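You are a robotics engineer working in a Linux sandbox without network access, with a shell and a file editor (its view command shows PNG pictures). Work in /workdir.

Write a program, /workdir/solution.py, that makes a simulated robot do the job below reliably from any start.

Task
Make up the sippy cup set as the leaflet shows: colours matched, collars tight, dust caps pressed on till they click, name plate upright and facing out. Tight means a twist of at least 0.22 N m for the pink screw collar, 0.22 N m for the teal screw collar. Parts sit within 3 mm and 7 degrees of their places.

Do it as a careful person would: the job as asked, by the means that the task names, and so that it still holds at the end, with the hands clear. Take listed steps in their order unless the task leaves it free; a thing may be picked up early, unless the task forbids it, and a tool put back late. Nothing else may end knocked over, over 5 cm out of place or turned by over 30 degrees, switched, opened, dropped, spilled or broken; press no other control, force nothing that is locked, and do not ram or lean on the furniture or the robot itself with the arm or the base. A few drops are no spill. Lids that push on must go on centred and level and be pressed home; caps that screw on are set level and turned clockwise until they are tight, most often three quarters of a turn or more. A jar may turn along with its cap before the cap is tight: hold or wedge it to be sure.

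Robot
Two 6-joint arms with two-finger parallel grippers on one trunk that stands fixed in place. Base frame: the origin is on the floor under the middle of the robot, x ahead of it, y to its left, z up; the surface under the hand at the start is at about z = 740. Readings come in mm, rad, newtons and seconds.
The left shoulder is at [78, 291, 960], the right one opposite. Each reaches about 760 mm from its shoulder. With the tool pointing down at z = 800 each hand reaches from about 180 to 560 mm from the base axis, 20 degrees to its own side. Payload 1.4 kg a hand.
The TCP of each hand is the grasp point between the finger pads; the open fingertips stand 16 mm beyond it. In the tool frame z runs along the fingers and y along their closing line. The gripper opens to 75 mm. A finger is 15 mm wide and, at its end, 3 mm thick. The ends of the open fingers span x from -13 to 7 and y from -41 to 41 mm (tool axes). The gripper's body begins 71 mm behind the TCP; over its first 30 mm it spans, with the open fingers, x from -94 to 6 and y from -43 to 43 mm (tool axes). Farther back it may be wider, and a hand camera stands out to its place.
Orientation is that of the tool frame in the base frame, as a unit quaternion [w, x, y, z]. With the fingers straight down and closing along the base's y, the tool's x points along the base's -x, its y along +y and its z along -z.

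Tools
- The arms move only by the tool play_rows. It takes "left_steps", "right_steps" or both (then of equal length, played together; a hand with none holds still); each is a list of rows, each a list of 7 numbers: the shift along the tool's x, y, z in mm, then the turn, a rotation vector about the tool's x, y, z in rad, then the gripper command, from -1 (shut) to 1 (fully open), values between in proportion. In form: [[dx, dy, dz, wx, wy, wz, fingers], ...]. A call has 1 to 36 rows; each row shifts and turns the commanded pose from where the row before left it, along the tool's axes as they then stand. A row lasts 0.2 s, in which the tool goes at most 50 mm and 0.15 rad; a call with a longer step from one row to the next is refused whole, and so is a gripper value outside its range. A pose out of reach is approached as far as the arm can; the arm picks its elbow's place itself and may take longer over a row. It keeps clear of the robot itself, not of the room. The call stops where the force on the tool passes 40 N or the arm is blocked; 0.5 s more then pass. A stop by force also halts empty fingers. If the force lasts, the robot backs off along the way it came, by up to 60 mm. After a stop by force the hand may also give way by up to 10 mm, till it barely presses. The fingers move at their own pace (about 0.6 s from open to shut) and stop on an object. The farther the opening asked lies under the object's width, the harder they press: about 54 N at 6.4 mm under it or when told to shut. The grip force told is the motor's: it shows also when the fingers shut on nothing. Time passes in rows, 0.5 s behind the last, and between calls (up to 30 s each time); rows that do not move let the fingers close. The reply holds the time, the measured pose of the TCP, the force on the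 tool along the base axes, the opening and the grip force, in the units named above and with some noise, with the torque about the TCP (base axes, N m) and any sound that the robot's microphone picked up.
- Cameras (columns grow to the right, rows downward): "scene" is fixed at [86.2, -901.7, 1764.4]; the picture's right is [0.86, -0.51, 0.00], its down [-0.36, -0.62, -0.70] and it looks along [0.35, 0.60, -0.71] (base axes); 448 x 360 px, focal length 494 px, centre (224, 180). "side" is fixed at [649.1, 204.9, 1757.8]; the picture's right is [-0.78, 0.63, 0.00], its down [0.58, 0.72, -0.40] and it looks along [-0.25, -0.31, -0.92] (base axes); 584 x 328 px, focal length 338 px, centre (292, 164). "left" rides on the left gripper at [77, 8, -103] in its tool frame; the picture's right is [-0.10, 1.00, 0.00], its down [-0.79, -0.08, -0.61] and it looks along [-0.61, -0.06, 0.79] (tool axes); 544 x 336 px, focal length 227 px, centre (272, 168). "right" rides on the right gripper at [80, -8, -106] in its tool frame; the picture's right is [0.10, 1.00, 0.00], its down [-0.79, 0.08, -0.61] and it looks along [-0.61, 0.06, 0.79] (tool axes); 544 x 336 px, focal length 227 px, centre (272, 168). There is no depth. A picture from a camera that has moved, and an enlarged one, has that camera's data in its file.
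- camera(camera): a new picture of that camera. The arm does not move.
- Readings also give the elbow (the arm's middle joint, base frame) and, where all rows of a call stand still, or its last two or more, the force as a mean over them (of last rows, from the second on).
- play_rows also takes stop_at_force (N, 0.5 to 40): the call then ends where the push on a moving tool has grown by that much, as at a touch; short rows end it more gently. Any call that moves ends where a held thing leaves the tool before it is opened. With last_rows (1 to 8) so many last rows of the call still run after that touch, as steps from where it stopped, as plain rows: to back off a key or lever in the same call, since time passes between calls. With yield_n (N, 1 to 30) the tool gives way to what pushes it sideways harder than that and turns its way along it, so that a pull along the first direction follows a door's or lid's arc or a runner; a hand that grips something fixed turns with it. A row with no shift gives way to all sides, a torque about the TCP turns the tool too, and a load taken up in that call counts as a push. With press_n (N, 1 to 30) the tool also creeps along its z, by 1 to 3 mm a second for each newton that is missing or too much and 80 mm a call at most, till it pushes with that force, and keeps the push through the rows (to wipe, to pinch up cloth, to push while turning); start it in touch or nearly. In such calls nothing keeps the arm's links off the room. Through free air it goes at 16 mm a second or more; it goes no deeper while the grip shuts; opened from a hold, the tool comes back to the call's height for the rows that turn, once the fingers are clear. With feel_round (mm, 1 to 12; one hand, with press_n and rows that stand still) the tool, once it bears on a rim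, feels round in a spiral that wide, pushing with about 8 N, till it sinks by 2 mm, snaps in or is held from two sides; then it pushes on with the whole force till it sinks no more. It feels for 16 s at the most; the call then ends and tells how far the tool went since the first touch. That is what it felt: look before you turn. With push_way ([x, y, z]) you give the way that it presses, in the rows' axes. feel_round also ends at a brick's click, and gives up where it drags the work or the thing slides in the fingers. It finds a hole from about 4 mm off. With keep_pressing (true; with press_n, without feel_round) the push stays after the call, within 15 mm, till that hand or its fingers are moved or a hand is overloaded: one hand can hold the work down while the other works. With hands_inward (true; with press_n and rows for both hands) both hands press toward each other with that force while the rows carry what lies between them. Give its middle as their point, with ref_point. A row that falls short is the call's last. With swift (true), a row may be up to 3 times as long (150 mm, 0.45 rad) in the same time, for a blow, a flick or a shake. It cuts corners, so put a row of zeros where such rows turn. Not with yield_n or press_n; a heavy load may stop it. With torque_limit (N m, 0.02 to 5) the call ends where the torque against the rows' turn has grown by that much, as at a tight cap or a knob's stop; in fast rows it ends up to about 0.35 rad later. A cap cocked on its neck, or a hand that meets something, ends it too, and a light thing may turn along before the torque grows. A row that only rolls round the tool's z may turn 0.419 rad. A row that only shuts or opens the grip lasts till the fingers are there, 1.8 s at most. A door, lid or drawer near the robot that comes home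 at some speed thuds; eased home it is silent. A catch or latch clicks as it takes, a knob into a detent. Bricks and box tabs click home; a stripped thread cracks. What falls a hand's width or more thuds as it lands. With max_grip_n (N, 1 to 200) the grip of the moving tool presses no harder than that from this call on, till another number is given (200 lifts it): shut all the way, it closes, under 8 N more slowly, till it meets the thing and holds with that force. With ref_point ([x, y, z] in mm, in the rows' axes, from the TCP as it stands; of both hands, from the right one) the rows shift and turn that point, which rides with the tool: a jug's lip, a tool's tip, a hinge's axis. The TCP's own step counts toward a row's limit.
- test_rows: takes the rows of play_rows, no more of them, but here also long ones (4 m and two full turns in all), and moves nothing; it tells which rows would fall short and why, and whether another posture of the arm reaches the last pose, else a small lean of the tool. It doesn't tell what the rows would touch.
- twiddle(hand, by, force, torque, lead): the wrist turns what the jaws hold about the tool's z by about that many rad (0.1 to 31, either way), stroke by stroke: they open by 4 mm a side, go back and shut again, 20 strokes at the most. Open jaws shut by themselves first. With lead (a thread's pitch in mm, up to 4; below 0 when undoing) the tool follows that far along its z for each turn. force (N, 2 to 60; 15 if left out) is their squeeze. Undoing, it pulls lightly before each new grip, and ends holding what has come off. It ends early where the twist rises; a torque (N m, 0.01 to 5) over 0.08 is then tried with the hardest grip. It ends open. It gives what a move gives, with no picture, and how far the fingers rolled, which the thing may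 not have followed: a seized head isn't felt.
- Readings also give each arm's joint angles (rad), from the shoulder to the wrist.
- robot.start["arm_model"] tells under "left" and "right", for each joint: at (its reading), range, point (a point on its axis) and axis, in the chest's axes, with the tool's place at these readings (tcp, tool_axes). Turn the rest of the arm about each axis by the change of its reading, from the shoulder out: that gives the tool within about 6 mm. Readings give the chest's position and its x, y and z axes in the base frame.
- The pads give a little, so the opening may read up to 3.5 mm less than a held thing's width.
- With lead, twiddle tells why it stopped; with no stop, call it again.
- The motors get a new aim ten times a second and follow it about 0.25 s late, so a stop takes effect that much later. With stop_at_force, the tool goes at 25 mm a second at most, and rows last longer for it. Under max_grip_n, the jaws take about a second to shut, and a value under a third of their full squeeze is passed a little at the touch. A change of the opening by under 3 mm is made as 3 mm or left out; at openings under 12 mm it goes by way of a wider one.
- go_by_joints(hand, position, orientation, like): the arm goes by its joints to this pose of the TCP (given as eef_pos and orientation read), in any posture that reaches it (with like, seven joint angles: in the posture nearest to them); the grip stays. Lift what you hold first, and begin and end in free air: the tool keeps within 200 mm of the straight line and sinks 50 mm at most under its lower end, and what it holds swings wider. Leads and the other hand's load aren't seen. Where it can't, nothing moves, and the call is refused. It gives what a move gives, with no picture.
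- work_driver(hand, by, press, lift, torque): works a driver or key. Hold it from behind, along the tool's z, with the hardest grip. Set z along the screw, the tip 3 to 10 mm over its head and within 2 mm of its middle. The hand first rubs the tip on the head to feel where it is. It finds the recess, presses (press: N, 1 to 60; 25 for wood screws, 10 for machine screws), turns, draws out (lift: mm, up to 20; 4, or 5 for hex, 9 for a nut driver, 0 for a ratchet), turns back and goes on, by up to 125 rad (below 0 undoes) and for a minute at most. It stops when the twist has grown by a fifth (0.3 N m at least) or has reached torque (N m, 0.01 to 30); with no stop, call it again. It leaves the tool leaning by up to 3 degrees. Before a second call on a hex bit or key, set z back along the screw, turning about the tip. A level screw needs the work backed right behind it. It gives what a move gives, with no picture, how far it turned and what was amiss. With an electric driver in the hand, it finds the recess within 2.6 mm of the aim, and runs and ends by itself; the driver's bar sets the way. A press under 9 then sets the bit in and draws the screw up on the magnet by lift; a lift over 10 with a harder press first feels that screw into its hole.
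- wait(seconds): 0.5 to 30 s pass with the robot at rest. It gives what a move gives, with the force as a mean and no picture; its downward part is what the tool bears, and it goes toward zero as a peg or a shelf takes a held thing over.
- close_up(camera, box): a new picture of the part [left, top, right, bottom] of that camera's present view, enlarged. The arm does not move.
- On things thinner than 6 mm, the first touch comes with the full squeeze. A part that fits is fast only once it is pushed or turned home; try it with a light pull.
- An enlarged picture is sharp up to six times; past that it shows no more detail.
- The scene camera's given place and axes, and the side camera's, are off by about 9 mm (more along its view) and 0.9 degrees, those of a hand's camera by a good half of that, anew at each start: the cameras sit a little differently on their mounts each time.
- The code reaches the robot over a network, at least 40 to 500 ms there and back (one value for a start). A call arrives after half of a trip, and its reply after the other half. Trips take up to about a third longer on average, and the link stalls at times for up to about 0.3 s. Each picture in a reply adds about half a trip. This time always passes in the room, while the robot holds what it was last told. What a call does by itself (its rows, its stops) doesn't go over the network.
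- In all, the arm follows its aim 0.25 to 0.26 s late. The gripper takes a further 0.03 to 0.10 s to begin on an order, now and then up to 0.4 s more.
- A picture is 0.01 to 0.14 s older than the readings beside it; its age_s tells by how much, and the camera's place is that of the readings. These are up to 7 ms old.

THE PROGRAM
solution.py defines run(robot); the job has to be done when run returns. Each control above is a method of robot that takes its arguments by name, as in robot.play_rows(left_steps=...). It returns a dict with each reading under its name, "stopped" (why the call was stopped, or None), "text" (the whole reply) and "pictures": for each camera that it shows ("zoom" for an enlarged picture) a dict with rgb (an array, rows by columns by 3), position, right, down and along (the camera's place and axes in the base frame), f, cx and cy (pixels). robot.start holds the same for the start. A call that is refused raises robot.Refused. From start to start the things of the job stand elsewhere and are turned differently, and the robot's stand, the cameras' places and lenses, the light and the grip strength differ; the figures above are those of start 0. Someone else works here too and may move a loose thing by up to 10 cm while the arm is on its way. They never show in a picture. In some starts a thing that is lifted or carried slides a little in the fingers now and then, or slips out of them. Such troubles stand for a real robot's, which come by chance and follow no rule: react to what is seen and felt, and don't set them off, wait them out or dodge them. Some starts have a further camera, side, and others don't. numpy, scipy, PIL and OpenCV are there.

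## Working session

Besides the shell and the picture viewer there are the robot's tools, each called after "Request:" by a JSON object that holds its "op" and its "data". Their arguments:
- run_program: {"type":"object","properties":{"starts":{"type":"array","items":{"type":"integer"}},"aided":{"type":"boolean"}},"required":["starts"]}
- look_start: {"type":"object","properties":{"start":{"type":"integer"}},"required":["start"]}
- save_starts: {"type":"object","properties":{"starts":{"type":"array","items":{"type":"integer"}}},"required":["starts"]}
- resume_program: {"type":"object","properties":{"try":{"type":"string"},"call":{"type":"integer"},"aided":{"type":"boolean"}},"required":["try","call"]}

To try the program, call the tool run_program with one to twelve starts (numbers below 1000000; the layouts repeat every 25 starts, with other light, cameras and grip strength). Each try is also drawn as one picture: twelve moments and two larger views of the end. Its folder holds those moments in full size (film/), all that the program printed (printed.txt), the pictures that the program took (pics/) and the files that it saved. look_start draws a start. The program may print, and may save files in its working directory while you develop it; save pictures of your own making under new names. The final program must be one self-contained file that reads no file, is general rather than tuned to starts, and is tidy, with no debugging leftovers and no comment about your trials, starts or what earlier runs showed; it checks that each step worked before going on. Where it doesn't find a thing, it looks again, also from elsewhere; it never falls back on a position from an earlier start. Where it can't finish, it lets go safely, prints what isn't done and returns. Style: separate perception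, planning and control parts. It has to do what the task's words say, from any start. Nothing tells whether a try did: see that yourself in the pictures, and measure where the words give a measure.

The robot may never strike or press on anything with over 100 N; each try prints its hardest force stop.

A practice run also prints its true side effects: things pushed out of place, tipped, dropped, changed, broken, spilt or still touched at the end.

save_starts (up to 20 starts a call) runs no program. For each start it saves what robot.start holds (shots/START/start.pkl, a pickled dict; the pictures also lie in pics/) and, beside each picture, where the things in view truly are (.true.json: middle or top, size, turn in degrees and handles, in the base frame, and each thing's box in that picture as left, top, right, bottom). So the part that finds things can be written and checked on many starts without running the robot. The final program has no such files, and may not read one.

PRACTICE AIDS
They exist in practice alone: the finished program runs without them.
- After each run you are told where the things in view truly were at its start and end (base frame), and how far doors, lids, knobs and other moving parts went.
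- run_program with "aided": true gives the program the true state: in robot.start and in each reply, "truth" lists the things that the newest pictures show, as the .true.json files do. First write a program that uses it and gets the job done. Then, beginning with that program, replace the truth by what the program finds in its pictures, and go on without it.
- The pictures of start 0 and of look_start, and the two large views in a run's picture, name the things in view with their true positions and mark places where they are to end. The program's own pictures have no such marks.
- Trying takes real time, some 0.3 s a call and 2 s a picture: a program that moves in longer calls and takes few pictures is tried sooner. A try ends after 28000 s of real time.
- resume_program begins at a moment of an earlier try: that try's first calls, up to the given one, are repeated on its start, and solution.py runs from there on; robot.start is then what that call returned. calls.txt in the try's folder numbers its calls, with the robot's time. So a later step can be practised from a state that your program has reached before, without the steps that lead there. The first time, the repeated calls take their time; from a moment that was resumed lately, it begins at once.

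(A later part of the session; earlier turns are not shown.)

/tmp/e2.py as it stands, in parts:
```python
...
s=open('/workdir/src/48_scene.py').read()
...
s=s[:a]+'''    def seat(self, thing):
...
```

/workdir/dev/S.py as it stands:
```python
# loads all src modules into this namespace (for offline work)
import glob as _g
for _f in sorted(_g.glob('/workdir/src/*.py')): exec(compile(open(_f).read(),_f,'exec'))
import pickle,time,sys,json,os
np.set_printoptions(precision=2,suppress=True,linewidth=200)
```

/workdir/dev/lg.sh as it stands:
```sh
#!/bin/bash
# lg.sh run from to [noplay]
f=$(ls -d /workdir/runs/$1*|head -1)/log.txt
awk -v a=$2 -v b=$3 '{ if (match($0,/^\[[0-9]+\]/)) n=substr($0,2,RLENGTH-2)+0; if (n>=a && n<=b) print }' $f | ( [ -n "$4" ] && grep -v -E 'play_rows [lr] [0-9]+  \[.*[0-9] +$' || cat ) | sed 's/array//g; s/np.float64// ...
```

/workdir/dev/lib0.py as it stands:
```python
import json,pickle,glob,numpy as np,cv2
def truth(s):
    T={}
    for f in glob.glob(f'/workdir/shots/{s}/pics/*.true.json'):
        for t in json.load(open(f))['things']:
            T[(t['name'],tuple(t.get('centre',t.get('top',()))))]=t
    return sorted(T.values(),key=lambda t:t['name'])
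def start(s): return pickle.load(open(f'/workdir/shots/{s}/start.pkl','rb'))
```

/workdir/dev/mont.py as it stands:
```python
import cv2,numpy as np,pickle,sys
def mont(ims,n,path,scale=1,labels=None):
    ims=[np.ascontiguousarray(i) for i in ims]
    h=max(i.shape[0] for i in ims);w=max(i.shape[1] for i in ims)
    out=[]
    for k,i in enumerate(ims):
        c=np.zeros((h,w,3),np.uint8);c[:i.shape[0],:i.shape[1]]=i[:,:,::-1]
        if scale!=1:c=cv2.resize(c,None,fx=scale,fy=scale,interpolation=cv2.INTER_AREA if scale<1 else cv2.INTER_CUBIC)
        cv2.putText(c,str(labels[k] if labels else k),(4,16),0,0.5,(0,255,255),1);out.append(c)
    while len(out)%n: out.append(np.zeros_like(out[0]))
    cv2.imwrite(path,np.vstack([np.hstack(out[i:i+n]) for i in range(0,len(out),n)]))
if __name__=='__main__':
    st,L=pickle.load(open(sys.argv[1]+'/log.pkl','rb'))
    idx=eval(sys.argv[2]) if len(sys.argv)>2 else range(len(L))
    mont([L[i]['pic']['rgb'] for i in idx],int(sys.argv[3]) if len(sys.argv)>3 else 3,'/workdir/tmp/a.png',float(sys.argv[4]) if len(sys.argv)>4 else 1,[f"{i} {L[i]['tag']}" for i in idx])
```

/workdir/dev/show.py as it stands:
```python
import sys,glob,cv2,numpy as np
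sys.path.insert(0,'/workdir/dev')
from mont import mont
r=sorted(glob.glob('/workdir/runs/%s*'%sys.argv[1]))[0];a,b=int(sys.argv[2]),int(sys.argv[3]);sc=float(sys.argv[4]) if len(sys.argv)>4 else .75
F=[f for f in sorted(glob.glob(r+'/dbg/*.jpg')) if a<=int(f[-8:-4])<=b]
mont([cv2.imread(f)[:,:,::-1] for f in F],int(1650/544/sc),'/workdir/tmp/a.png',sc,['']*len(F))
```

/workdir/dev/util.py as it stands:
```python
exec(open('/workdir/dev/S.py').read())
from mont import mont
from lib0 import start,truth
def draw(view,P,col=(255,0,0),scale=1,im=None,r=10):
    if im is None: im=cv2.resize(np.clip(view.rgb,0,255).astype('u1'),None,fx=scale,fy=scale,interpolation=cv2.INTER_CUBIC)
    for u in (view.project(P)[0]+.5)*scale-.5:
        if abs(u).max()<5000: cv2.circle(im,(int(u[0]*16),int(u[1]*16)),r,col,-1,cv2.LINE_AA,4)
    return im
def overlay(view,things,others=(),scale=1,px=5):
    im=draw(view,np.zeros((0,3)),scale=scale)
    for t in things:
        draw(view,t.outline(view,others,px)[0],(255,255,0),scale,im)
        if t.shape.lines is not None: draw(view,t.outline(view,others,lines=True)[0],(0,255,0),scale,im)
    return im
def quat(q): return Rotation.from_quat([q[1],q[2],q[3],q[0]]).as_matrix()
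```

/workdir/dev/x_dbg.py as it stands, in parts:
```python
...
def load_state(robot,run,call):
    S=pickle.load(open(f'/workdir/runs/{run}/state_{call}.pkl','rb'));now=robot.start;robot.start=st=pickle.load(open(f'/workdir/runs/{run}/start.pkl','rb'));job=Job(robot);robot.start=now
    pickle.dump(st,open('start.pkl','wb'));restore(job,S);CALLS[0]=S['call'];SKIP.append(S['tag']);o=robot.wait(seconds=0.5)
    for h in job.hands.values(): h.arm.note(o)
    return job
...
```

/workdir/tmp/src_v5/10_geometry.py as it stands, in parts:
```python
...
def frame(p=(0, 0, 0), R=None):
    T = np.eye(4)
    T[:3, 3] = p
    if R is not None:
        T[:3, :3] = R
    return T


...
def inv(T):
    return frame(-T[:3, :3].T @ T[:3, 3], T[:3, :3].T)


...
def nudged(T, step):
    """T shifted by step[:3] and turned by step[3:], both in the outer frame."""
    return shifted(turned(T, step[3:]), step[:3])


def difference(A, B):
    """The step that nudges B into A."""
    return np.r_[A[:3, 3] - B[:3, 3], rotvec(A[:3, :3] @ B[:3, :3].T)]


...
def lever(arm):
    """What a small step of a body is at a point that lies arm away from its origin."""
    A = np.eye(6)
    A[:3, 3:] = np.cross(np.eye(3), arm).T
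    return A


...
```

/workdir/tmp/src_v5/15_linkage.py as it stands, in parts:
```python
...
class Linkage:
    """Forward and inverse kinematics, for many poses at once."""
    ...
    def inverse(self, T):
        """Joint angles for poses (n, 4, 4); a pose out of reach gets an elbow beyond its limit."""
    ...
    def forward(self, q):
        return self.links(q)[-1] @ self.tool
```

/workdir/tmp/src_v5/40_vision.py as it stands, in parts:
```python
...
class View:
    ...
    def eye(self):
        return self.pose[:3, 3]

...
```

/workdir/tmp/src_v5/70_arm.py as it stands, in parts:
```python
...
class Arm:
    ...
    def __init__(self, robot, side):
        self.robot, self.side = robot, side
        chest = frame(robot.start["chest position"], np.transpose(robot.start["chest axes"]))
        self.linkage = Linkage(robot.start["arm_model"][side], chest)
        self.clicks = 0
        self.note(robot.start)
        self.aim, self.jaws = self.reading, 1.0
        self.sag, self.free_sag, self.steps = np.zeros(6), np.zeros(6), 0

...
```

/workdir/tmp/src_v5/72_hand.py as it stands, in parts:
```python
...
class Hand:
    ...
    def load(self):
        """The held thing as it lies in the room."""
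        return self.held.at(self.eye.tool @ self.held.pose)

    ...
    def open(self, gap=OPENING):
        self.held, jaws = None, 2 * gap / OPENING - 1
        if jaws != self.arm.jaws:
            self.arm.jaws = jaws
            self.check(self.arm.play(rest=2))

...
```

```bash
cd /workdir/dev; cat > /tmp/t.py <<'E'
from util import *
import glob
def span(L,T):
    q=L.inverse(T);b=q[:,2]-L.low[2];a,c=abs(L.upper),abs(L.fore)
    return np.sqrt(a*a+c*c+2*a*c*np.cos(b)),q
for r in sorted(glob.glob('/workdir/runs/025_*')):
  st=pickle.load(open(r+'/start.pkl','rb'));chest = frame(st["chest position"], np.transpose(st["chest axes"]))
  fs=sorted(glob.glob(r+'/state_*.pkl'),key=lambda f:int(f.split('_')[-1][:-4]))
  for side in ('right','left'):
    L=Linkage(st['arm_model'][side],chest)
    def pairs(f):
        h=pickle.load(open(f,'rb'))['hands'][side]
        R=L.forward(np.array([s[0] for s in h['sights']]));T=np.array([nudged(x@h['told'],s[2])@inv(h['mount']) for x,s in zip(R,h['sights'])]);return R,T
    R0,T0=pairs(fs[0]);R,T=pairs(fs[-1])
    def fit(R,T):
        w=np.r_[1,1,1,150,150,150]
        A=np.vstack([w[:,None]*np.c_[lever(t[:3,3]),linalg.block_diag(t[:3,:3],t[:3,:3])] for t in T]+[np.diag(np.r_[w,w])*0.15])
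        b=np.concatenate([w*difference(x,t) for x,t in zip(R,T)]+[np.zeros(12)])
        x=np.linalg.lstsq(A,b,rcond=None)[0];return nudged(np.eye(4),x[:6]),nudged(np.eye(4),x[6:])
    out=[]
    for W,M in ((np.eye(4),np.eye(4)),fit(R0[:6],T0[:6]),fit(R,T)):
        s0,q0=span(L,R);s1,q1=span(L,W@T@M);out.append('%.1f..%.1f q%.2f'%((s1-s0).min(),(s1-s0).max(),np.abs(q1-q0)[:,3:].max()))
    print(r[-3:],side,len(R),out,'max span',s0.max().round())
E
./py /tmp/t.py
```

```text
127 right 70 ['-15.9..-8.2 q0.18', '-10.4..4.7 q0.11', '-5.6..4.3 q0.05'] max span 514.0
127 left 50 ['-15.3..-8.4 q0.06', '-2.6..2.3 q0.04', '-3.9..3.3 q0.03'] max span 454.0
128 right 70 ['-8.8..5.1 q0.05', '-3.1..4.4 q0.05', '-4.8..3.0 q0.03'] max span 475.0
128 left 70 ['3.7..26.9 q0.19', '-15.9..4.0 q0.08', '-2.0..4.9 q0.07'] max span 479.0
129 right 70 ['-21.2..1.2 q0.10', '-1.1..11.3 q0.07', '-3.1..3.3 q0.03'] max span 505.0
129 left 38 ['-3.9..15.4 q0.12', '-3.4..3.5 q0.04', '-2.4..1.6 q0.02'] max span 478.0
130 right 49 ['-21.2..-9.7 q0.19', '-3.4..4.8 q0.05', '-7.6..4.2 q0.06'] max span 505.0
130 left 53 ['-13.6..-4.9 q0.10', '-3.0..5.1 q0.03', '-4.0..1.1 q0.03'] max span 486.0
131 right 70 ['-31.1..-18.3 q0.23', '-2.5..3.6 q0.04', '-3.9..1.9 q0.05'] max span 513.0
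131 left 63 ['-16.4..-1.8 q0.10', '-2.9..5.6 q0.06', '-4.5..6.7 q0.05'] max span 504.0
132 right 70 ['7.3..23.8 q0.13', '-5.9..4.1 q0.07', '-3.7..10.6 q0.08'] max span 458.0
132 left 32 ['11.1..24.1 q0.18', '-6.3..1.5 q0.05', '-4.9..4.2 q0.06'] max span 464.0
133 right 70 ['-13.9..-6.1 q0.05', '-4.1..7.0 q0.04', '-3.8..4.1 q0.03'] max span 496.0
133 left 70 ['-19.5..-6.4 q0.14', '-2.2..6.3 q0.04', '-5.4..3.2 q0.05'] max span 506.0
134 right 70 ['9.8..35.2 q0.25', '-9.7..4.3 q0.16', '-8.0..15.6 q0.10'] max span 480.0
134 left 52 ['-2.5..12.1 q0.09', '-2.9..2.2 q0.02', '-2.7..3.4 q0.02'] max span 495.0
135 right 70 ['-5.7..8.7 q0.05', '-7.2..3.9 q0.05', '-4.2..8.5 q0.05'] max span 483.0
135 left 65 ['-3.1..1.6 q0.08', '-4.8..2.1 q0.03', '-2.6..3.4 q0.03'] max span 443.0
136 right 70 ['-21.8..-12.6 q0.12', '-2.2..4.2 q0.04', '-4.0..2.7 q0.02'] max span 505.0
136 left 22 ['-7.2..1.6 q0.04', '-3.4..4.0 q0.04', '-3.3..3.7 q0.03'] max span 478.0
137 right 70 ['-10.7..2.1 q0.05', '-6.7..3.7 q0.04', '-2.5..3.8 q0.03'] max span 494.0
137 left 35 ['-19.1..-1.5 q0.10', '-2.1..15.2 q0.08', '-6.1..2.7 q0.05'] max span 492.0
139 right 70 ['-20.9..-6.4 q0.16', '-1.2..6.2 q0.06', '-5.8..2.4 q0.06'] max span 508.0
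139 left 44 ['2.9..22.6 q0.16', '-20.0..3.9 q0.09', '-4.3..6.8 q0.06'] max span 494.0
```

```bash
cd /workdir; grep -c "out of reach" runs/025_*/log.txt | tr '\n' ' '; W=230 dev/lg.sh 025_start133 835 900
```

```text
runs/025_start127/log.txt:1 runs/025_start128/log.txt:0 runs/025_start129/log.txt:0 runs/025_start130/log.txt:160 runs/025_start131/log.txt:125 runs/025_start132/log.txt:0 runs/025_start133/log.txt:10 runs/025_start134/log.txt:0 runs/025_start135/log.txt:0 runs/025_start136/log.txt:0 runs/025_start137/log.txt:0 runs/025_start139/log.txt:7 [835] r 2 [473.9 -428.7 858.5] F [0.1 0 -0.2] M [0.02 0.02 -0.04] gap 75.1 0.0 
[836] r 5 [468.7 -432.4 907.6] F [-1.7 0.4 -2.5] M [-0.05 -0.04 -0.02] gap 75.1 0.0 
[836] > inspect pink ring
[836] > travel 'right' [440.6 -440.8 897.4]
[837] r 12 [449 -441.3 895.8] F [-1.4 -0.7 0.7] M [0.02 0.01 0.04] gap 75.1 0.0 
[839] look r dtool [0.1 0 0 ] | pink ring 0.41 [0.3 -0.3 0.5 0.1 0.4 -0 ] [468.4 -426.5 802 ] | stand 0.63 [-0.4 -1.2 0.1]
[839] DONE square_ring pink clock 1323.8
[839] STEP plate 
[839] > approach 'right' 'plate' 0 0 20 0 0 [309.8 -430.2 749 ] 0
[840] r 2 [449.5 -441.7 895.1] F [-0.5 0.1 0.4] M [0.01 0.01 -0.04] gap 24.0 0.0 
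[840] > travel 'right' [310.4 -409.7 843.4]
[841] r 24 [315.6 -413.6 840 ] F [3.9 -1.9 -1.1] M [0.04 0.0 0.05] gap 24.0 0.1 
[843] look r dtool [-0.1 1.3 -0.2] | plate 0.34 [-0.6 0.1 0 -0 0.4 0.4] [309.3 -430.1 749 ]
[844] r 4 [315.7 -427.5 809 ] F [-0.9 1.5 3.6] M [0.03 0.05 -0.08] gap 24.0 0.0 
[846] look r dtool [0.7 0.9 0 ] | plate 0.42 [0.4 0.2 -0 -0.1 -0.2 -0.4] [309.7 -429.9 749 ]
[847] r 3 [314.1 -434.8 795 ] F [0.7 0.5 2.5] M [-0.04 0.0 -0.05] gap 24.0 0.0 
[848] r 2 [314.6 -434 794.6] F [-2.2 0.4 0 ] M [-0.06 0.03 0.04] gap 24.0 0.0 
[849] r 3 {'max_grip_n': 35} [314.7 -433.6 794.3] F [-0.4 -0.4 -0.9] M [0.01 0.01 0.01] gap 2.2 33.6 
[850] r 3 [314.3 -433 817.4] F [-0.2 -0.2 -2.9] M [-0.03 -0.08 -0.03] gap 2.2 33.5 
[852] look r dtool [-0.9 -0.3 0.1] | held 0.62 [0.5 0.2 -0.2 0.1 -0.2 0.2]
[852] > set_down 'stand' [514.9 -357  761.4]
[852] > travel 'right' [515.1 -359.6 832.1]
[853] r 36 [512.7 -341.5 936 ] F [-8.3 -0.1 -2.1] M [-0.05 -0.05 -0.02] gap 2.2 33.7 right hand out of reach approached as far as the arm can: row 31 row 31: joint 4 at its end 1 is at the shoulder; short by 15.0 mm and 0.122 rad
[854] r 6 [459.1 -370.4 878.8] F [7.1 -0.8 0.5] M [-0.03 0.05 -0.04] gap 2.2 33.4 
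[855] r 7 [502.5 -385.2 829.2] F [-0.7 1.9 3.7] M [0.02 0.08 -0.07] gap 2.2 33.8 
[856] r 4 [532.5 -374.6 824.9] F [-7.3 0.2 0.7] M [0.05 0.06 0.0] gap 2.2 33.7 
[857] r 3 [534.8 -360 827.4] F [7.5 -3.1 -0.8] M [-0.03 0.08 0.06] gap 2.2 33.2 
[858] r 3 [528.6 -356.2 831.9] F [7.7 -4.1 0.1] M [-0.04 0.05 -0.04] gap 2.2 33.7 
[859] r 2 [527.2 -356.9 832 ] F [9.9 -1.9 0.2] M [-0.09 -0.06 -0.11] gap 2.2 33.9 
[860] r 2 [524.3 -357.6 832 ] F [8.2 -1.1 0.5] M [-0.11 -0.15 -0.2] gap 2.4 34.2 
[861] r 2 [520.9 -357.5 831.2] F [1.1 0.3 -0.6] M [-0.03 -0.24 -0.17] gap 2.4 34.1 
[861] > line_up 24 1.5
[863] look r FAIL dtool [1.3 -0.3 -1.4] | stand 0.15 [0 0 0 0 0 0.] [474.9 -357.7 749.3] | held 0.6 [-0.1 -0.5 0.1 1 0.2 0.1]
[863] ! line_up the stand is not where it should be
[863] ! set_down the stand is not where it should be
[863] MISHAP the stand is not where it should be
[863] > withdraw -
[864] r 3 [513.9 -354.3 853.3] F [8.3 -3 0.8] M [-0.05 -0.14 -0.02] gap 2.4 33.4 
[865] r 2 [512 -357.6 855.4] F [7.9 -1.1 0.9] M [-0.07 -0.05 -0.01] gap 2.2 34.4 
[866] r 2 [514.1 -358.7 856.7] F [-2.1 1.2 0 ] M [0.02 0.0 -0.03] gap 2.2 33.8 
[867] r 2 [520.3 -361.2 855.6] F [-5.8 0.8 0.3] M [0.06 0.06 -0.03] gap 2.2 33.5 
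[868] r 2 [522.1 -360.2 854.9] F [-6.8 3.5 0 ] M [0.0 0.02 -0.02] gap 2.2 33.9 
[869] r 2 [523.3 -358.7 855.1] F [3.6 -1.9 3 ] M [0.14 0.02 -0.02] gap 2.2 33.3 
[870] r 2 [524.6 -358.2 853.9] F [4.3 -1.5 1.2] M [0.09 -0.05 -0.07] gap 2.2 33.8 
[870] > set_down 'board' [310. -430. 749.]
[870] > travel 'right' [309.5 -427.3 819.8]
[871] r 36 [550.9 -322.1 899 ] F [-10.6 1.6 -2.6] M [0.07 -0.01 0.02] gap 2.2 34.0 right hand out of reach approached as far as the arm can: row 4 row 4: joint 4 at its end 1 is at the shoulder; short by 13.0 mm and 0.0 rad
[872] r 2 [543.7 -326.4 876.1] F [10.3 -1 0.8] M [0.01 0.04 -0.01] gap 2.2 33.6 
[873] r 26 [554.1 -325.6 876.9] F [-11.9 1.3 -2 ] M [0.0 -0.04 -0.04] gap 2.2 33.4 right hand out of reach approached as far as the arm can: row 2 row 2: joint 4 at its end 1 is at the shoulder; short by 11.0 mm and 0.122 rad
[874] r 25 [534.4 -326.7 871.7] F [9.6 -1.6 1.7] M [0.04 0.02 -0.03] gap 2.2 33.6 right hand out of reach approached as far as the arm can: row 3 row 3: joint 4 6 at its end 1 is at the shoulder; short by 10.0 mm and 0.122 rad
[875] r 23 [534.8 -326 872.1] F [-4.8 0.2 -0.1] M [0.05 0.01 0.0] gap 2.2 33.5 right hand out of reach approached as far as the arm can: row 1 row 1: joint 4 6 at its end 1 is at the shoulder; short by 10.0 mm and 0.122 rad
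[876] r 23 [534.5 -326 872 ] F [8.5 -2 1.2] M [0.07 0.07 -0.03] gap 2.2 33.4 right hand out of reach approached as far as the arm can: row 1 row 1: joint 4 6 at its end 1 is at the shoulder; short by 12.0 mm and 0.122 rad
[877] r 23 [535 -323.5 872.7] F [-10.3 -0.3 -0.9] M [0.07 -0.04 -0.08] gap 2.2 33.5 right hand out of reach approached as far as the arm can: row 1 row 1: joint 4 6 at its end 1 is at the shoulder; short by 9.0 mm and 0.122 rad
[878] r 23 [535.2 -323.5 873.4] F [-7.5 0.3 -0.6] M [0.02 -0.03 -0.04] gap 2.2 33.3 right hand out of reach approached as far as the arm can: row 1 row 1: joint 4 6 at its end 1 is at the shoulder; short by 12.0 mm and 0.122 rad
[879] r 23 [534.3 -321.7 871.7] F [12.3 -1.5 1.3] M [0.04 0.06 -0.05] gap 2.2 33.3 right hand out of reach approached as far as the arm can: row 1 row 1: joint 4 6 at its end 1 is at the shoulder; short by 10.0 mm and 0.122 rad
[879] ! travel the right arm falls short
[879] ! set_down the right arm falls short
[879] > set_down 'board' [310. -430. 749.]
[879] ! set_down the plate cannot be set down as it is held
[879] > set_down 'board' [309.7 -429.9 749 ]
[879] > travel 'right' [309.7 -427.2 819.8]
[880] r 36 [527.4 -325.3 879.4] F [8.7 -0.6 1.1] M [0.04 0.0 -0.04] gap 2.2 33.5 right hand out of reach approached as far as the arm can: row 2 row 2: joint 4 6 at its end 1 is at the shoulder; short by 13.0 mm and 0.0 rad
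[881] r 19 [513.9 -345.3 804.4] F [-2.2 1.2 11.1] M [0.01 -0.11 -0.03] gap 2.4 29.2 stopped in row 17 right hand: the force on the tool passed its limit at 40 N the readings are from after the stop; the commanded pose is now the m
[881] ! travel the right arm was stopped
[881] ! set_down the right arm was stopped
[882] r 4 {'stop_at_force': 8} [515.6 -343.2 806.5] F [-4.1 1.9 3.1] M [-0.02 0.03 0.0] gap 2.4 29.4 stopped in row 4 right hand: the force on the tool changed by as much as was asked; the commanded pose now lies on the row's line
[882] > withdraw right
[883] r 2 [515.5 -344.3 806.1] F [-0.2 1.4 1.7] M [0.12 0.04 -0.03] gap 23.2 0.1 
[884] r 5 [509.5 -373.2 842.8] F [5.8 -1.4 -2.1] M [0.04 -0.01 -0.05] gap 23.2 0.1 
[885] r 2 [508.4 -373 847.8] F [0.8 -0.4 -1.4] M [-0.05 -0.01 0.01] gap 23.2 0.0 
[885] > withdraw -
[885] FAILED plate clock 1457.7
[885] STEP plate 
[885] > survey 
[885] > travel 'right' [230. -430. 1000.]
[886] r 23 [236.4 -428.7 1005.7] F [-3 2.2 -2.8] M [0.07 0.0 0.03] gap 23.2 0.0 
[887] l 2 [238.7 417.6 999.5] F [-0.1 -0.1 -0.7] M [0.02 0.0 0.01] gap 75.1 0.0 
[887] > travel 'left' [305. 250. 980.]
[888] l 10 [309.3 245.4 977.7] F [3.1 -1.5 1.6] M [0.05 0.03 0.01] gap 75.1 0.1 
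[889] > travel 'left' [305. 430. 980.]
[890] l 9 [314.1 418.7 977.8] F [-4.6 -2.2 -2.5] M [-0.03 -0.05 0.06] gap 75.1 0.1 
[891] > travel 'left' [305. 70. 980.]
[892] l 17 [314.9 70.7 978 ] F [-3.8 3 -1.7] M [-0.04 -0.02 -0.04] gap 75.1 0.0 
[893] > travel 'left' [440. 250. 975.]
[894] l 11 [449.3 245.4 967.9] F [1.5 0.2 -0.8] M [-0.05 -0.01 0.07] gap 75.1 0.1 
[895] > travel 'left' [430. 70. 975.]
[896] l 9 [441.1 69.5 970.6] F [5.6 -4.3 1.5] M [0.03 0.06 0.05] gap 75.1 0.1 
[897] > travel 'left' [440. 420. 975.]
[898] l 16 [449.9 410.3 968.6] F [4.3 1.9 1.7] M [-0.04 0.05 0.02] gap 75.1 0.2 
[899] > travel 'left' [230. 430. 1000.]
[900] l 10 [240.7 418.2 997.3] F [3.3 1.3 2 ] M [-0.02 -0.06 -0.01] gap 75.1 0.1 
```

```bash
cd /workdir; grep -n "STEP\|MISHAP" runs/025_start128/log.txt | tail -24 | cut -c1-90 | tr '\n' ';'; grep -n "heard" runs/025_start128/log.txt | sed 's/.*\(\[[0-9]*\]\) .*heard/\1 heard/' | cut -c1-80
```

```text
1:[0] STEP cup teal;113:[93] STEP cup pink;179:[156] STEP ring teal;222:[192] STEP ring pink;266:[229] STEP spout teal;369:[325] STEP spout pink;433:[385] MISHAP the pink spout is not where it should be;437:[385] STEP spout pink;474:[414] STEP screw_on teal;772:[643] STEP screw_on pink;1113:[915] STEP square_ring teal;1139:[935] STEP square_ring pink;1145:[938] STEP plate ;1209:[997] STEP cap_on teal;1276:[1058] STEP cap_on pink;1357:[1133] MISHAP the pink cap did not click;1361:[1133] STEP cap_on pink;1421:[1185] MISHAP the pink cap did not click;1483:[1236] MISHAP the pink cap did not click;1487:[1236] STEP cap_on pink;1548:[1288] MISHAP the pink cap did not click;1612:[1341] MISHAP the pink cap did not click;1675:[1393] MISHAP the pink cap did not click;1679:[1393] STEP square_ring teal;[1056] heard: snap
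```

```bash
cd /workdir; W=170 dev/lg.sh 025_start128 1044 1058; echo; W=190 dev/lg.sh 025_start128 1058 1135 | grep -v "^\[10[6-9][0-9]\] [lr] "
```

```text
[1045] look r dtool [0.2 -1.5 0.3] | teal cap 0.57 [1.5 0.7 1.1 -0.4 -0.1 -0 ] [547.1 -233.5 878.5] | stand 0.47 [-0.2 0.2 0.2]
[1046] r 5 [545.3 -235 949.3] F [-6.5 -0.5 -3.1] M [0.0 -0.11 0.09] gap 0.0 3.9 
[1047] r 2 [548.3 -233.5 951.1] F [-7.1 -1.3 -2.6] M [0.03 -0.07 0.05] gap 0.0 4.2 
[1048] r 2 [547 -233.7 949.3] F [0.4 -0.1 0.5] M [0.0 -0.01 0.08] gap 0.0 4.4 
[1050] look r dtool [0.1 -0.7 0.4] | teal cap 0.61 [1.4 0.7 1.3 -0.7 -0 0 ] [547.1 -233.5 878.7] | stand 0.51 [0.2 0.1 -0 ]
[1051] r 3 [551.5 -229 936.7] F [-7.5 -0.4 -1.2] M [0.03 0.02 0.03] gap 0.0 4.5 
[1052] r 2 [551.5 -229.2 933.5] F [0.3 -0.6 2.1] M [0.03 0.04 0.04] gap 0.0 4.2 
[1053] r 2 [553 -228.3 931.7] F [4.5 -0.5 8.1] M [-0.05 0.1 0.04] gap 0.0 4.4 
[1054] r 2 [553.8 -227.1 930.7] F [2.7 -1.4 10.8] M [-0.01 0.16 0.04] gap 0.0 4.0 
[1055] r 2 [553.6 -228.9 930.2] F [-0.5 0.4 11.3] M [-0.07 0.12 -0.04] gap 0.0 4.1 
[1056] r 2 [553 -228.4 928.9] F [-2 -0.6 12 ] M [0.02 0.13 -0.04] gap 0.0 4.5 heard: snap
[1057] r 4 [553 -228.3 934.9] F [6.9 -0.2 0.9] M [-0.01 0.05 0.06] gap 0.0 4.2 
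[1057] > withdraw right
[1058] r 6 [534 -247.6 988.7] F [0 0.4 -2.2] M [-0.01 -0.03 -0.05] gap 0.0 5.2 
[1058] DONE cap_on teal clock 1399.4
[1058] STEP cap_on pink
[1058] > travel 'right' [230. -430. 1000.]

[1058] r 6 [534 -247.6 988.7] F [0 0.4 -2.2] M [-0.01 -0.03 -0.05] gap 0.0 5.2 
[1058] DONE cap_on teal clock 1399.4
[1058] STEP cap_on pink
[1058] > travel 'right' [230. -430. 1000.]
[1059] r 16 [233.8 -443.7 1000.2] F [5.6 -2 2.9] M [-0.02 0.03 0.01] gap 0.0 3.9 
[1059] > approach 'left' 'pink cap' 3 49 0 0 [510.6 210.6 749 ] 0
[1060] > travel 'left' [516.6 261.5 807.2]
[1064] look l dtool [-0.4 -0.1 0.2] | pink cap 0.44 [0 0.2 0 0 0 -0.4] [510.6 210.8 749.1]
[1068] look l dtool [-0.9 -1.2 -0.3] | pink cap 0.46 [-0.3 -0.7 0.1 0 0 -0.1] [510.3 210.1 749.1]
[1073] look l dtool [0.1 1.9 -0.5] | held 0.61 [-2.1 0.3 2.5 -0.4 -0.8 0.2]
[1073] > set_down 'pink collar' [550.3 -98  877.9]
[1073] > travel 'left' [544.6 -92.2 928.4]
[1074] > line_up 32 1.5
[1076] look l dtool [-0.2 -3 0.1] | pink collar 0.63 [1.1 -0.6 -0.2 -0.1 -0.1 -0 ] [553.7 -96.9 861.7] | stand 0.46 [3.3 1.5 0.8] | held 0.54 [-0.4 -0.4 0.5 0.5 -0.5 -0.2]
[1079] look l dtool [0.1 -0.7 0.2] | pink collar 0.63 [1.2 -0.7 0 -0 -0.1 0 ] [553.9 -97.2 861.9] | stand 0.46 [0.2 -0.3 0.1] | held 0.55 [-0.2 -0.1 0.3 0.1 -0.2 -0 ]
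[1079] > lower 9  'miss' [-0.2 0.5 -23.9 0.1 0.2 0.2]
[1089] > line_up 9 0.8
[1091] look l dtool [-0.6 0.4 -0.1] | pink collar 0.54 [0.5 -0.5 0 0.1 -0 0 ] [551.8 -97.1 861.9] | stand 0.45 [-1.8 -0.1 -0.3] | held 0.67 [1.7 0.2 -1.9 -0.2 1.6 0.1]
[1097] look l dtool [-1.3 -0.5 0.4] | pink collar 0.6 [0.6 -0.8 -0.1 0 -0.2 0 ] [551 -97.1 861.7] | stand 0.49 [-1.3 0.3 -0.3] | held 0.65 [-0.2 0.1 0.2 -0 -0.2 0 ]
[1097] > lower 1.3 7 'miss' [0.5 0.6 -8.5 0.2 0.3 0.1]
[1100] l 3 [542.6 -101.4 914.9] F [0.3 0.1 1.2] M [0.04 0.04 -0.05] gap 46.6 14.9 
[1101] l 2 [544.9 -101.1 913.6] F [-6.6 6 -0.3] M [-0.02 -0.03 0.05] gap 46.6 14.8 
[1103] look l dtool [-0.6 -0.8 0.8] | pink collar 0.57 [1.2 -1 -0.1 0 -0 -0 ] [551.5 -96.5 861.7] | stand 0.48 [-0.1 0.8 0 ] | held 0.66 [0.1 0 -0.1 -0.1 0.2 0 ]
[1103] sits pink cap True [1.1 -1.2 1.2 -0.1 -0.3 -0.1]
[1103] > withdraw left
[1104] l 2 [544.8 -101.3 913.6] F [-2.9 1.3 1.8] M [-0.02 0.04 0.02] gap 68.4 0.0 
[1105] l 6 [512.4 -69.4 949.8] F [6 -5 0.3] M [0.03 0.0 0.07] gap 68.4 0.1 
[1107] look l dtool [-2.2 -0.7 -0.4] | pink cap 0.52 [-0.2 -0.1 0.3 0.2 0.1 1.9] [551.4 -96.6 878 ] | stand 0.51 [-0.2 -0 -0 ]
[1107] sits pink cap True [1.1 -1.1 0.2 0.2 0.1 1.9]
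[1107] > press_on 'pink cap' None 49 0 0
[1107] > approach 'left' 'pink cap' None 49 0 0 [550.2 -95.5 877.8] 0
[1108] l 2 [512.4 -70.5 952.1] F [0.2 -1.2 -1 ] M [-0.03 -0.01 0.01] gap 0.0 0.5 
[1108] > travel 'left' [514.7 -57.7 971.2]
[1109] l 3 [510.6 -67.9 988.5] F [-1.4 0.1 -2.5] M [-0.03 0.0 0.05] gap 0.0 0.2 
[1111] look l dtool [-1.6 0.4 0.6] | pink cap 0.48 [0.5 -0.4 0.6 0.1 -0.2 -0 ] [551.1 -96.8 878.4] | stand 0.53 [0.1 -0.8 -0.2]
[1112] l 5 [534.8 -90.7 959.9] F [-6.4 5.5 -1.5] M [0.04 0.01 -0.01] gap 0.0 0.1 
[1113] l 2 [535.7 -93.9 958.3] F [-4.5 3.5 -1.1] M [-0.01 0.0 -0.04] gap 0.0 0.3 
[1115] look l dtool [-0.5 0.2 1.1] | pink cap 0.57 [0.2 -0.3 1.1 -0.2 -0.5 0 ] [551.1 -97.7 878.9] | stand 0.54 [0.2 -1.1 -0.1]
[1116] l 3 [543.4 -101.1 948.1] F [-8.9 7.5 -2.5] M [-0.05 -0.08 0.0] gap 0.0 0.5 
[1117] l 2 [541.5 -100.1 944.5] F [6.9 -5.2 -0.5] M [0.01 -0.05 0.0] gap 0.0 0.1 
[1118] l 2 [542.2 -100.5 945.7] F [-1.4 1.4 -2.6] M [0.01 0.01 0.03] gap 0.0 0.0 
[1119] l 2 [541.4 -100.9 946.3] F [7.1 -5 0.9] M [0.03 0.03 -0.03] gap 0.0 0.2 
[1120] l 2 [541.9 -100.7 946.7] F [-1.1 1.2 -2.6] M [0.02 -0.02 -0.02] gap 0.0 0.8 
[1121] l 2 [542.2 -101.3 943.7] F [0.8 -1.5 -0.3] M [-0.04 0.03 0.02] gap 0.0 0.2 
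[1122] l 2 [543.6 -103.2 943.5] F [4.8 -4.8 2.7] M [0.0 0.01 0.01] gap 0.0 0.6 
[1123] l 2 [543 -102.1 943.3] F [4.3 -2.7 2.5] M [-0.01 0.06 -0.03] gap 0.0 0.3 
[1124] l 2 [543.3 -100.8 942.5] F [3.3 -2.3 3.1] M [0.06 0.04 0.03] gap 0.0 0.4 
[1125] l 2 [542.8 -102.2 942 ] F [0.7 -2.2 4.5] M [0.04 0.06 -0.02] gap 0.0 0.3 
[1126] l 2 [544.1 -102.7 941.5] F [-6.2 4.1 1.7] M [0.01 0.0 0.02] gap 0.0 0.5 
[1127] l 2 [544.4 -102.9 941.3] F [-4.9 4.4 3.3] M [-0.05 -0.02 0.01] gap 0.0 0.3 
[1128] l 2 [545 -103.2 941.5] F [4.4 -3 5.6] M [0.03 0.03 -0.01] gap 0.0 0.2 
[1129] l 2 [544.9 -103.3 941.1] F [4.7 -4.4 8 ] M [-0.01 0.0 -0.05] gap 0.0 0.0 
[1130] l 2 [544 -102.3 940.7] F [5.7 -3.1 8.8] M [0.0 0.02 0.02] gap 0.0 0.3 
[1131] l 2 [545.8 -104.3 939.4] F [-2 1.9 8.2] M [-0.01 0.04 0.01] gap 0.0 0.2 
[1132] l 6 [542.6 -101.2 947.7] F [-1.6 1.4 -1.9] M [-0.02 0.0 0.0] gap 0.0 0.2 
[1132] > withdraw left
[1133] l 6 [512.8 -68.8 986.2] F [5.5 -5.3 0.3] M [-0.01 -0.01 0.08] gap 0.0 0.1 
[1133] MISHAP the pink cap did not click
[1133] > withdraw -
[1133] > withdraw -
[1133] FAILED cap_on pink clock 1501.5
[1133] STEP cap_on pink
[1133] > survey 
[1134] l 2 [512.5 -68.1 986.7] F [4.5 -3.7 0.4] M [-0.02 0.02 -0.01] gap 74.9 0.0 
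[1134] > travel 'left' [305. 250. 980.]
[1135] l 17 [298.3 241 981.5] F [3.3 0 1.2] M [-0.06 0.01 -0.06] gap 74.9 0.1 
```

```bash
cd /workdir; python3 dev/show.py 025_start128 1100 1125 .7
```

```text
(no output)
```

```bash
cd /workdir; for d in runs/025_* runs/024_* runs/023_* runs/022_*; do awk -v d=$(basename $d) '/> press_on/{p=$0;n=0} /play_rows/{n++} /heard/{ match($0,/F \[[^]]*\]/); f=substr($0,RSTART,RLENGTH); match($0,/heard.*/); print d, substr(p,index(p,"(")), n, f, substr($0,RSTART,30)}' $d/log.txt; done | sed 's/  */ /g' | head -60
```

```text
025_start127 ('teal cap', (None, 28, 0, 0)) 9 F [ 3.8 -0.8 11.1] heard: snap
025_start128 ('teal cap', (None, 28, 0, 0)) 11 F [-2. -0.6 12. ] heard: snap
025_start129 ('teal cap', (None, 28, 0, 0)) 16 F [-3.6 -0.8 25.8] heard: snap
025_start129 ('pink cap', (None, 28, 0, 0)) 11 F [ 1.2 -0.6 16. ] heard: snap
025_start131 ('teal cap', (None, 28, 0, 0)) 17 F [-5.1 -1.5 20.4] heard: snap
025_start132 ('teal cap', (None, 28, 0, 0)) 15 F [-5.4 -0.2 21.4] heard: snap
025_start132 ('pink cap', (None, 28, 0, 0)) 12 F [-4.4 -2. 17.1] heard: snap
025_start133 ('teal cap', (None, 35, 0, 0)) 148 F [ 2. -0.2 11.1] heard: thud stops so far: 1, t
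025_start134 ('teal cap', (None, 35, 0, 0)) 13 F [-2.1 -1.9 16. ] heard: snap
025_start134 ('pink cap', (None, 35, 0, 0)) 16 F [ 0.1 -0.8 11.2] heard: snap
025_start135 ('teal cap', (None, 28, 0, 0)) 10 F [-0.8 -0.8 17.3] heard: snap
025_start135 ('pink cap', (None, 28, 0, 0)) 21 F [-3.3 -2.5 24.5] heard: snap
025_start136 ('teal cap', (None, 28, 0, 0)) 19 F [-3.6 -0.2 25.6] heard: snap
025_start136 ('pink cap', (None, 28, 0, 0)) 14 F [-2.4 -1.6 25.4] heard: snap
025_start137 ('teal cap', (None, 35, 0, 0)) 16 F [-4.5 -0.4 24.2] heard: snap
025_start137 ('pink cap', (None, 28, 0, 0)) 18 F [-2.7 -1.8 25.7] heard: snap
025_start139 ('teal cap', (None, 28, 0, 0)) 20 F [-2.5 -0.9 10.2] heard: snap
025_start139 ('pink cap', (None, 35, 0, 0)) 17 F [ 0.1 -1.2 19.1] heard: snap
022_start0 ('teal cap', (None, 28, 0, 0)) 20 F [-4.2 -0.6 27.7] heard: snap
022_start0 ('pink cap', (None, 28, 0, 0)) 14 F [-2.1 -0.3 18.9] heard: snap
022_start1 ('teal cap', (None, 28, 0, 0)) 13 F [-3.4 -0.4 21. ] heard: snap stops so far: 1, t
022_start1 ('pink cap', (None, 35, 0, 0)) 22 F [-5.5 -2.6 23.9] heard: snap stops so far: 1, t
022_start18 ('teal cap', (None, 28, 0, 0)) 14 F [-5. 1.7 21.8] heard: snap
022_start18 ('pink cap', (None, 28, 0, 0)) 8 F [ 1.1 -0.5 13.8] heard: snap
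022_start7 ('pink cap', (None, 28, 0, 0)) 12 F [ 1. 0. 13.] heard: snap
022_start8 ('teal cap', (None, 28, 0, 0)) 13 F [-0.6 -0.2 19.5] heard: snap
022_start8 ('pink cap', (None, 28, 0, 0)) 10 F [-3.9 1.2 14.4] heard: snapawk: fatal: cannot open file `runs/024_start9/log.txt' for reading: No such file or directory
```

```bash
cd /workdir; grep -n "STEP\|MISHAP" runs/025_start135/log.txt | tail -22 | cut -d: -f2 | cut -c1-70 | tr '\n' ';'
```

```text
[173] STEP ring pink;[248] STEP spout teal;[333] STEP spout pink;[337] MISHAP the pink spout is not where it should be;[337] STEP spout pink;[410] STEP screw_on teal;[595] STEP screw_on pink;[817] STEP square_ring teal;[852] STEP square_ring pink;[870] STEP plate ;[935] MISHAP no hand can bring the plate to its place;[935] STEP plate ;[961] MISHAP no hand can bring the plate to its place;[987] MISHAP no hand can bring the plate to its place;[987] STEP plate ;[1026] MISHAP the fingers missed the plate;[1068] MISHAP the fingers missed the plate;[1102] MISHAP the plate is not where it should be;[1102] STEP cap_on teal;[1191] STEP cap_on pink;[1268] STEP square_ring teal;[1272] STEP square_ring pink;
```

```bash
cd /workdir; W=210 dev/lg.sh 025_start135 870 936 | grep -v "^\[8[78][0-9]\] [lr] "; python3 dev/show.py 025_start135 880 935 .6
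```

```text
[870] look r dtool [0 -0.5 -0 ] | pink ring 0.42 [-0.3 -1.1 1 -0.2 0.6 -0.8] [495.1 -253.1 802.5] | stand 0.51 [1.7 0.2 0.3]
[870] DONE square_ring pink clock 1312.0
[870] STEP plate 
[870] > approach 'right' 'plate' 0 180 20 0 0 [364.9 -390.1 749 ] 0
[871] > travel 'right' [364.8 -410.7 843.4]
[875] look r dtool [1.8 0.3 0.1] | plate 0.7 [-0.7 0.2 0 -0 1.3 0.1] [364.2 -389.9 749.1]
[879] look r dtool [-0 -0.6 0.5] | plate 0.64 [0.5 0.1 0 0 -0.5 0 ] [364.7 -389.8 749.1]
[887] look r dtool [-0.2 -0.2 -0.3] | held 0.56 [-0.5 0 -0.2 0.1 -0 -0.3]
[887] > set_down 'stand' [448.9 -320  761.5]
[887] > travel 'right' [449.3 -322.9 833.1]
[889] > line_up 24 1.5
[891] look r dtool [0.6 1.2 -0.1] | stand 0.67 [-0.7 -0.5 -0 -0 0 -0.4] [488.2 -320.2 749.3] | held 0.54 [-0.3 0 -0.3 -0.1 0.1 0.1]
[892] r 2 [447.6 -316.9 829.3] F [5.6 0.1 -0.9] M [0.01 0.0 0.06] gap 2.2 37.1 
[893] r 2 [448.4 -317.4 830.3] F [0.6 -0.7 -2.7] M [0.01 -0.02 0.06] gap 2.2 37.5 
[894] r 2 [450 -317.5 831.7] F [-2.5 0.7 -0.5] M [-0.02 -0.03 -0.01] gap 2.2 37.3 
[895] r 2 [449.5 -317.2 831.7] F [3.9 -1 -1.8] M [-0.03 -0.05 0.02] gap 2.2 37.0 
[896] r 2 [449.5 -317.2 831.7] F [4.3 -0.8 -1.2] M [0.0 -0.02 0.05] gap 2.2 36.7 
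[897] r 2 [449.3 -317.4 831.5] F [3.6 -0.1 -0.6] M [-0.01 -0.01 0.03] gap 2.2 37.8 
[899] look r dtool [0.2 0.2 -0.2] | stand 0.6 [0 -0.2 0 -0 0 -0.2] [488.3 -320.5 749.3] | held 0.55 [0.4 0.1 0 -0 -0 -0.1]
[899] > lower 17.5  'miss' [-1.2 -0.1 -5.6 -0.1 0.2 -0.2]
[900] r 3 [447.4 -317.8 829.6] F [3.3 0.3 0.3] M [-0.02 0.01 -0.02] gap 2.2 37.2 
[901] r 3 [448 -317.1 828.1] F [0.1 -0.4 1.8] M [0.02 0.0 0.03] gap 2.2 36.7 
[902] r 2 [449.3 -316.3 827 ] F [-4 0.2 -0.2] M [0.03 0.03 0.01] gap 2.2 37.0 
[902] > line_up 17.5 0.8
[904] look r dtool [-0.2 -1 -0.2] | stand 0.7 [-0 -0.6 0 -0 0 0 ] [488.2 -321 749.4] | held 0.56 [-0.1 -0 0.2 0.1 -0 -0 ]
[905] r 2 [449.8 -319.7 830.9] F [-3.4 2.1 0.8] M [-0.07 -0.02 -0.02] gap 2.2 37.1 
[906] r 2 [448.8 -319.5 831.2] F [-2 0.6 1.9] M [-0.05 -0.03 -0.01] gap 2.2 37.2 
[907] r 2 [448.7 -319.5 831.1] F [-1.2 0.5 1.3] M [-0.07 -0.05 -0.04] gap 2.2 37.1 
[908] r 2 [448.1 -318 830.2] F [-4 1.2 -0.3] M [0.0 -0.07 0.0] gap 2.2 37.2 
[909] r 2 [448.3 -319 830 ] F [-1.8 0.8 1 ] M [0.0 -0.02 0.02] gap 2.2 37.1 
[911] look r dtool [0.8 0.8 1 ] | stand 0.75 [0.1 0.6 -0 0 -0 0.1] [488.4 -320.4 749.4] | held 0.57 [-0 0.1 -0.1 -0 0.1 -0 ]
[912] r 2 [446.7 -320 828.5] F [-1.2 1.4 2.6] M [-0.03 0.04 -0.01] gap 2.2 36.7 
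[913] r 2 [446.5 -320.7 828.2] F [3.1 -0.2 -0.7] M [-0.05 0.05 -0.03] gap 2.2 36.9 
[914] r 2 [446.5 -320.6 828.5] F [2.4 -0.4 -2.3] M [-0.08 0.05 -0.04] gap 2.2 37.1 
[915] r 2 [447.3 -320 829.2] F [-0.8 0.4 -1.3] M [-0.09 0.01 0.02] gap 2.2 37.2 
[917] look r dtool [0.1 -0.3 -0.5] | stand 0.61 [0 0.2 -0 0 -0 0.1] [488.4 -320.2 749.3] | held 0.52 [0.1 -0.7 -0.4 0.4 0.2 0.6]
[918] r 2 [447.4 -318.5 829.8] F [-4.4 0.9 -1.4] M [-0.02 -0.04 0.04] gap 2.2 37.4 
[919] r 2 [447.8 -318.5 830.1] F [-3.3 0.5 -1 ] M [0.0 -0.04 -0.02] gap 2.2 37.3 
[920] r 2 [447 -318.5 829.7] F [3.3 -0.3 -1.1] M [-0.02 -0.01 -0.02] gap 2.2 37.6 
[922] look r dtool [-0 -0.3 0.2] | stand 0.67 [-0 0 -0 0 -0 0.] [488.4 -320.1 749.3] | held 0.45 [0.2 -0.4 -0.4 0.3 0.2 0.3]
[923] r 31 [446.8 -317.9 820.3] F [-4.8 1.9 0.2] M [0.01 -0.04 0.04] gap 2.2 36.8 
[924] r 5 [446.7 -323.8 820.3] F [-1.4 1.5 0.5] M [-0.04 -0.01 -0.01] gap 2.2 37.3 
[925] r 4 [447.3 -318.9 816.2] F [-3.8 1.1 -0.8] M [0.09 -0.05 -0.06] gap 2.2 37.2 
[925] > lower 6.0 7 'miss' [-0.4 -1.4 -3.1 -2.1 0.3 -0 ]
[926] r 3 [447.8 -316.4 814.7] F [-1.3 -0.5 1.4] M [0.12 0.03 -0.02] gap 2.2 37.3 
[927] r 2 [447.9 -316.5 813.6] F [-4.9 0.5 0.8] M [0.09 -0.01 -0.04] gap 2.2 37.0 
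[929] look r dtool [-0 -0.5 0.4] | stand 0.67 [-0.1 0.1 -0 0 -0 0.1] [488.3 -320.1 749.3] | held 0.41 [-0.2 0.6 0.2 -0.2 -0.1 -0.4]
[929] sits plate True [0 0.1 0.6 0.7 -0.1 0.3]
[929] > withdraw right
[930] r 2 [447.9 -316.5 813.9] F [0.2 -0.5 0.1] M [0.01 0.02 -0.01] gap 23.2 0.0 
[931] r 5 [449.4 -335.9 859.2] F [-2.7 1.3 -0.2] M [0.02 -0.03 -0.04] gap 23.2 0.1 
[931] > inspect plate
[932] r 2 [449.4 -335.7 859.2] F [2.9 -0.8 -0.7] M [-0.01 0.03 0.0] gap 75.0 0.0 
[932] > travel 'right' [417.7 -328.4 851.6]
[933] r 18 [417.6 -325 854 ] F [4.4 -1 -0.6] M [0.01 0.09 0.07] gap 75.0 0.0 
[935] look r dtool [-0.7 0.9 0.4] | plate 0.67 [-8.9 -0.2 -1.4 -0.1 19.4 0.4] [439.4 -320.3 760 ] | stand 0.57 [-0.8 0.1 -0.5]
[935] sits plate False [-8 -0.7 -1.4 -0 19.4 0.9]
[935] sits plate False [-8 -0.7 -1.4 -0 19.4 0.9]
[935] MISHAP no hand can bring the plate to its place
[935] > withdraw -
[935] > withdraw -
[935] FAILED plate clock 1397.0
[935] STEP plate 
[935] > survey 
[935] > travel 'right' [230. -430. 1000.]
[936] r 17 [233 -427.1 1001.1] F [0.6 1.3 -2.2] M [-0.01 -0.04 -0.01] gap 75.0 0.0 
[936] > travel 'left' [305. 250. 980.]
```

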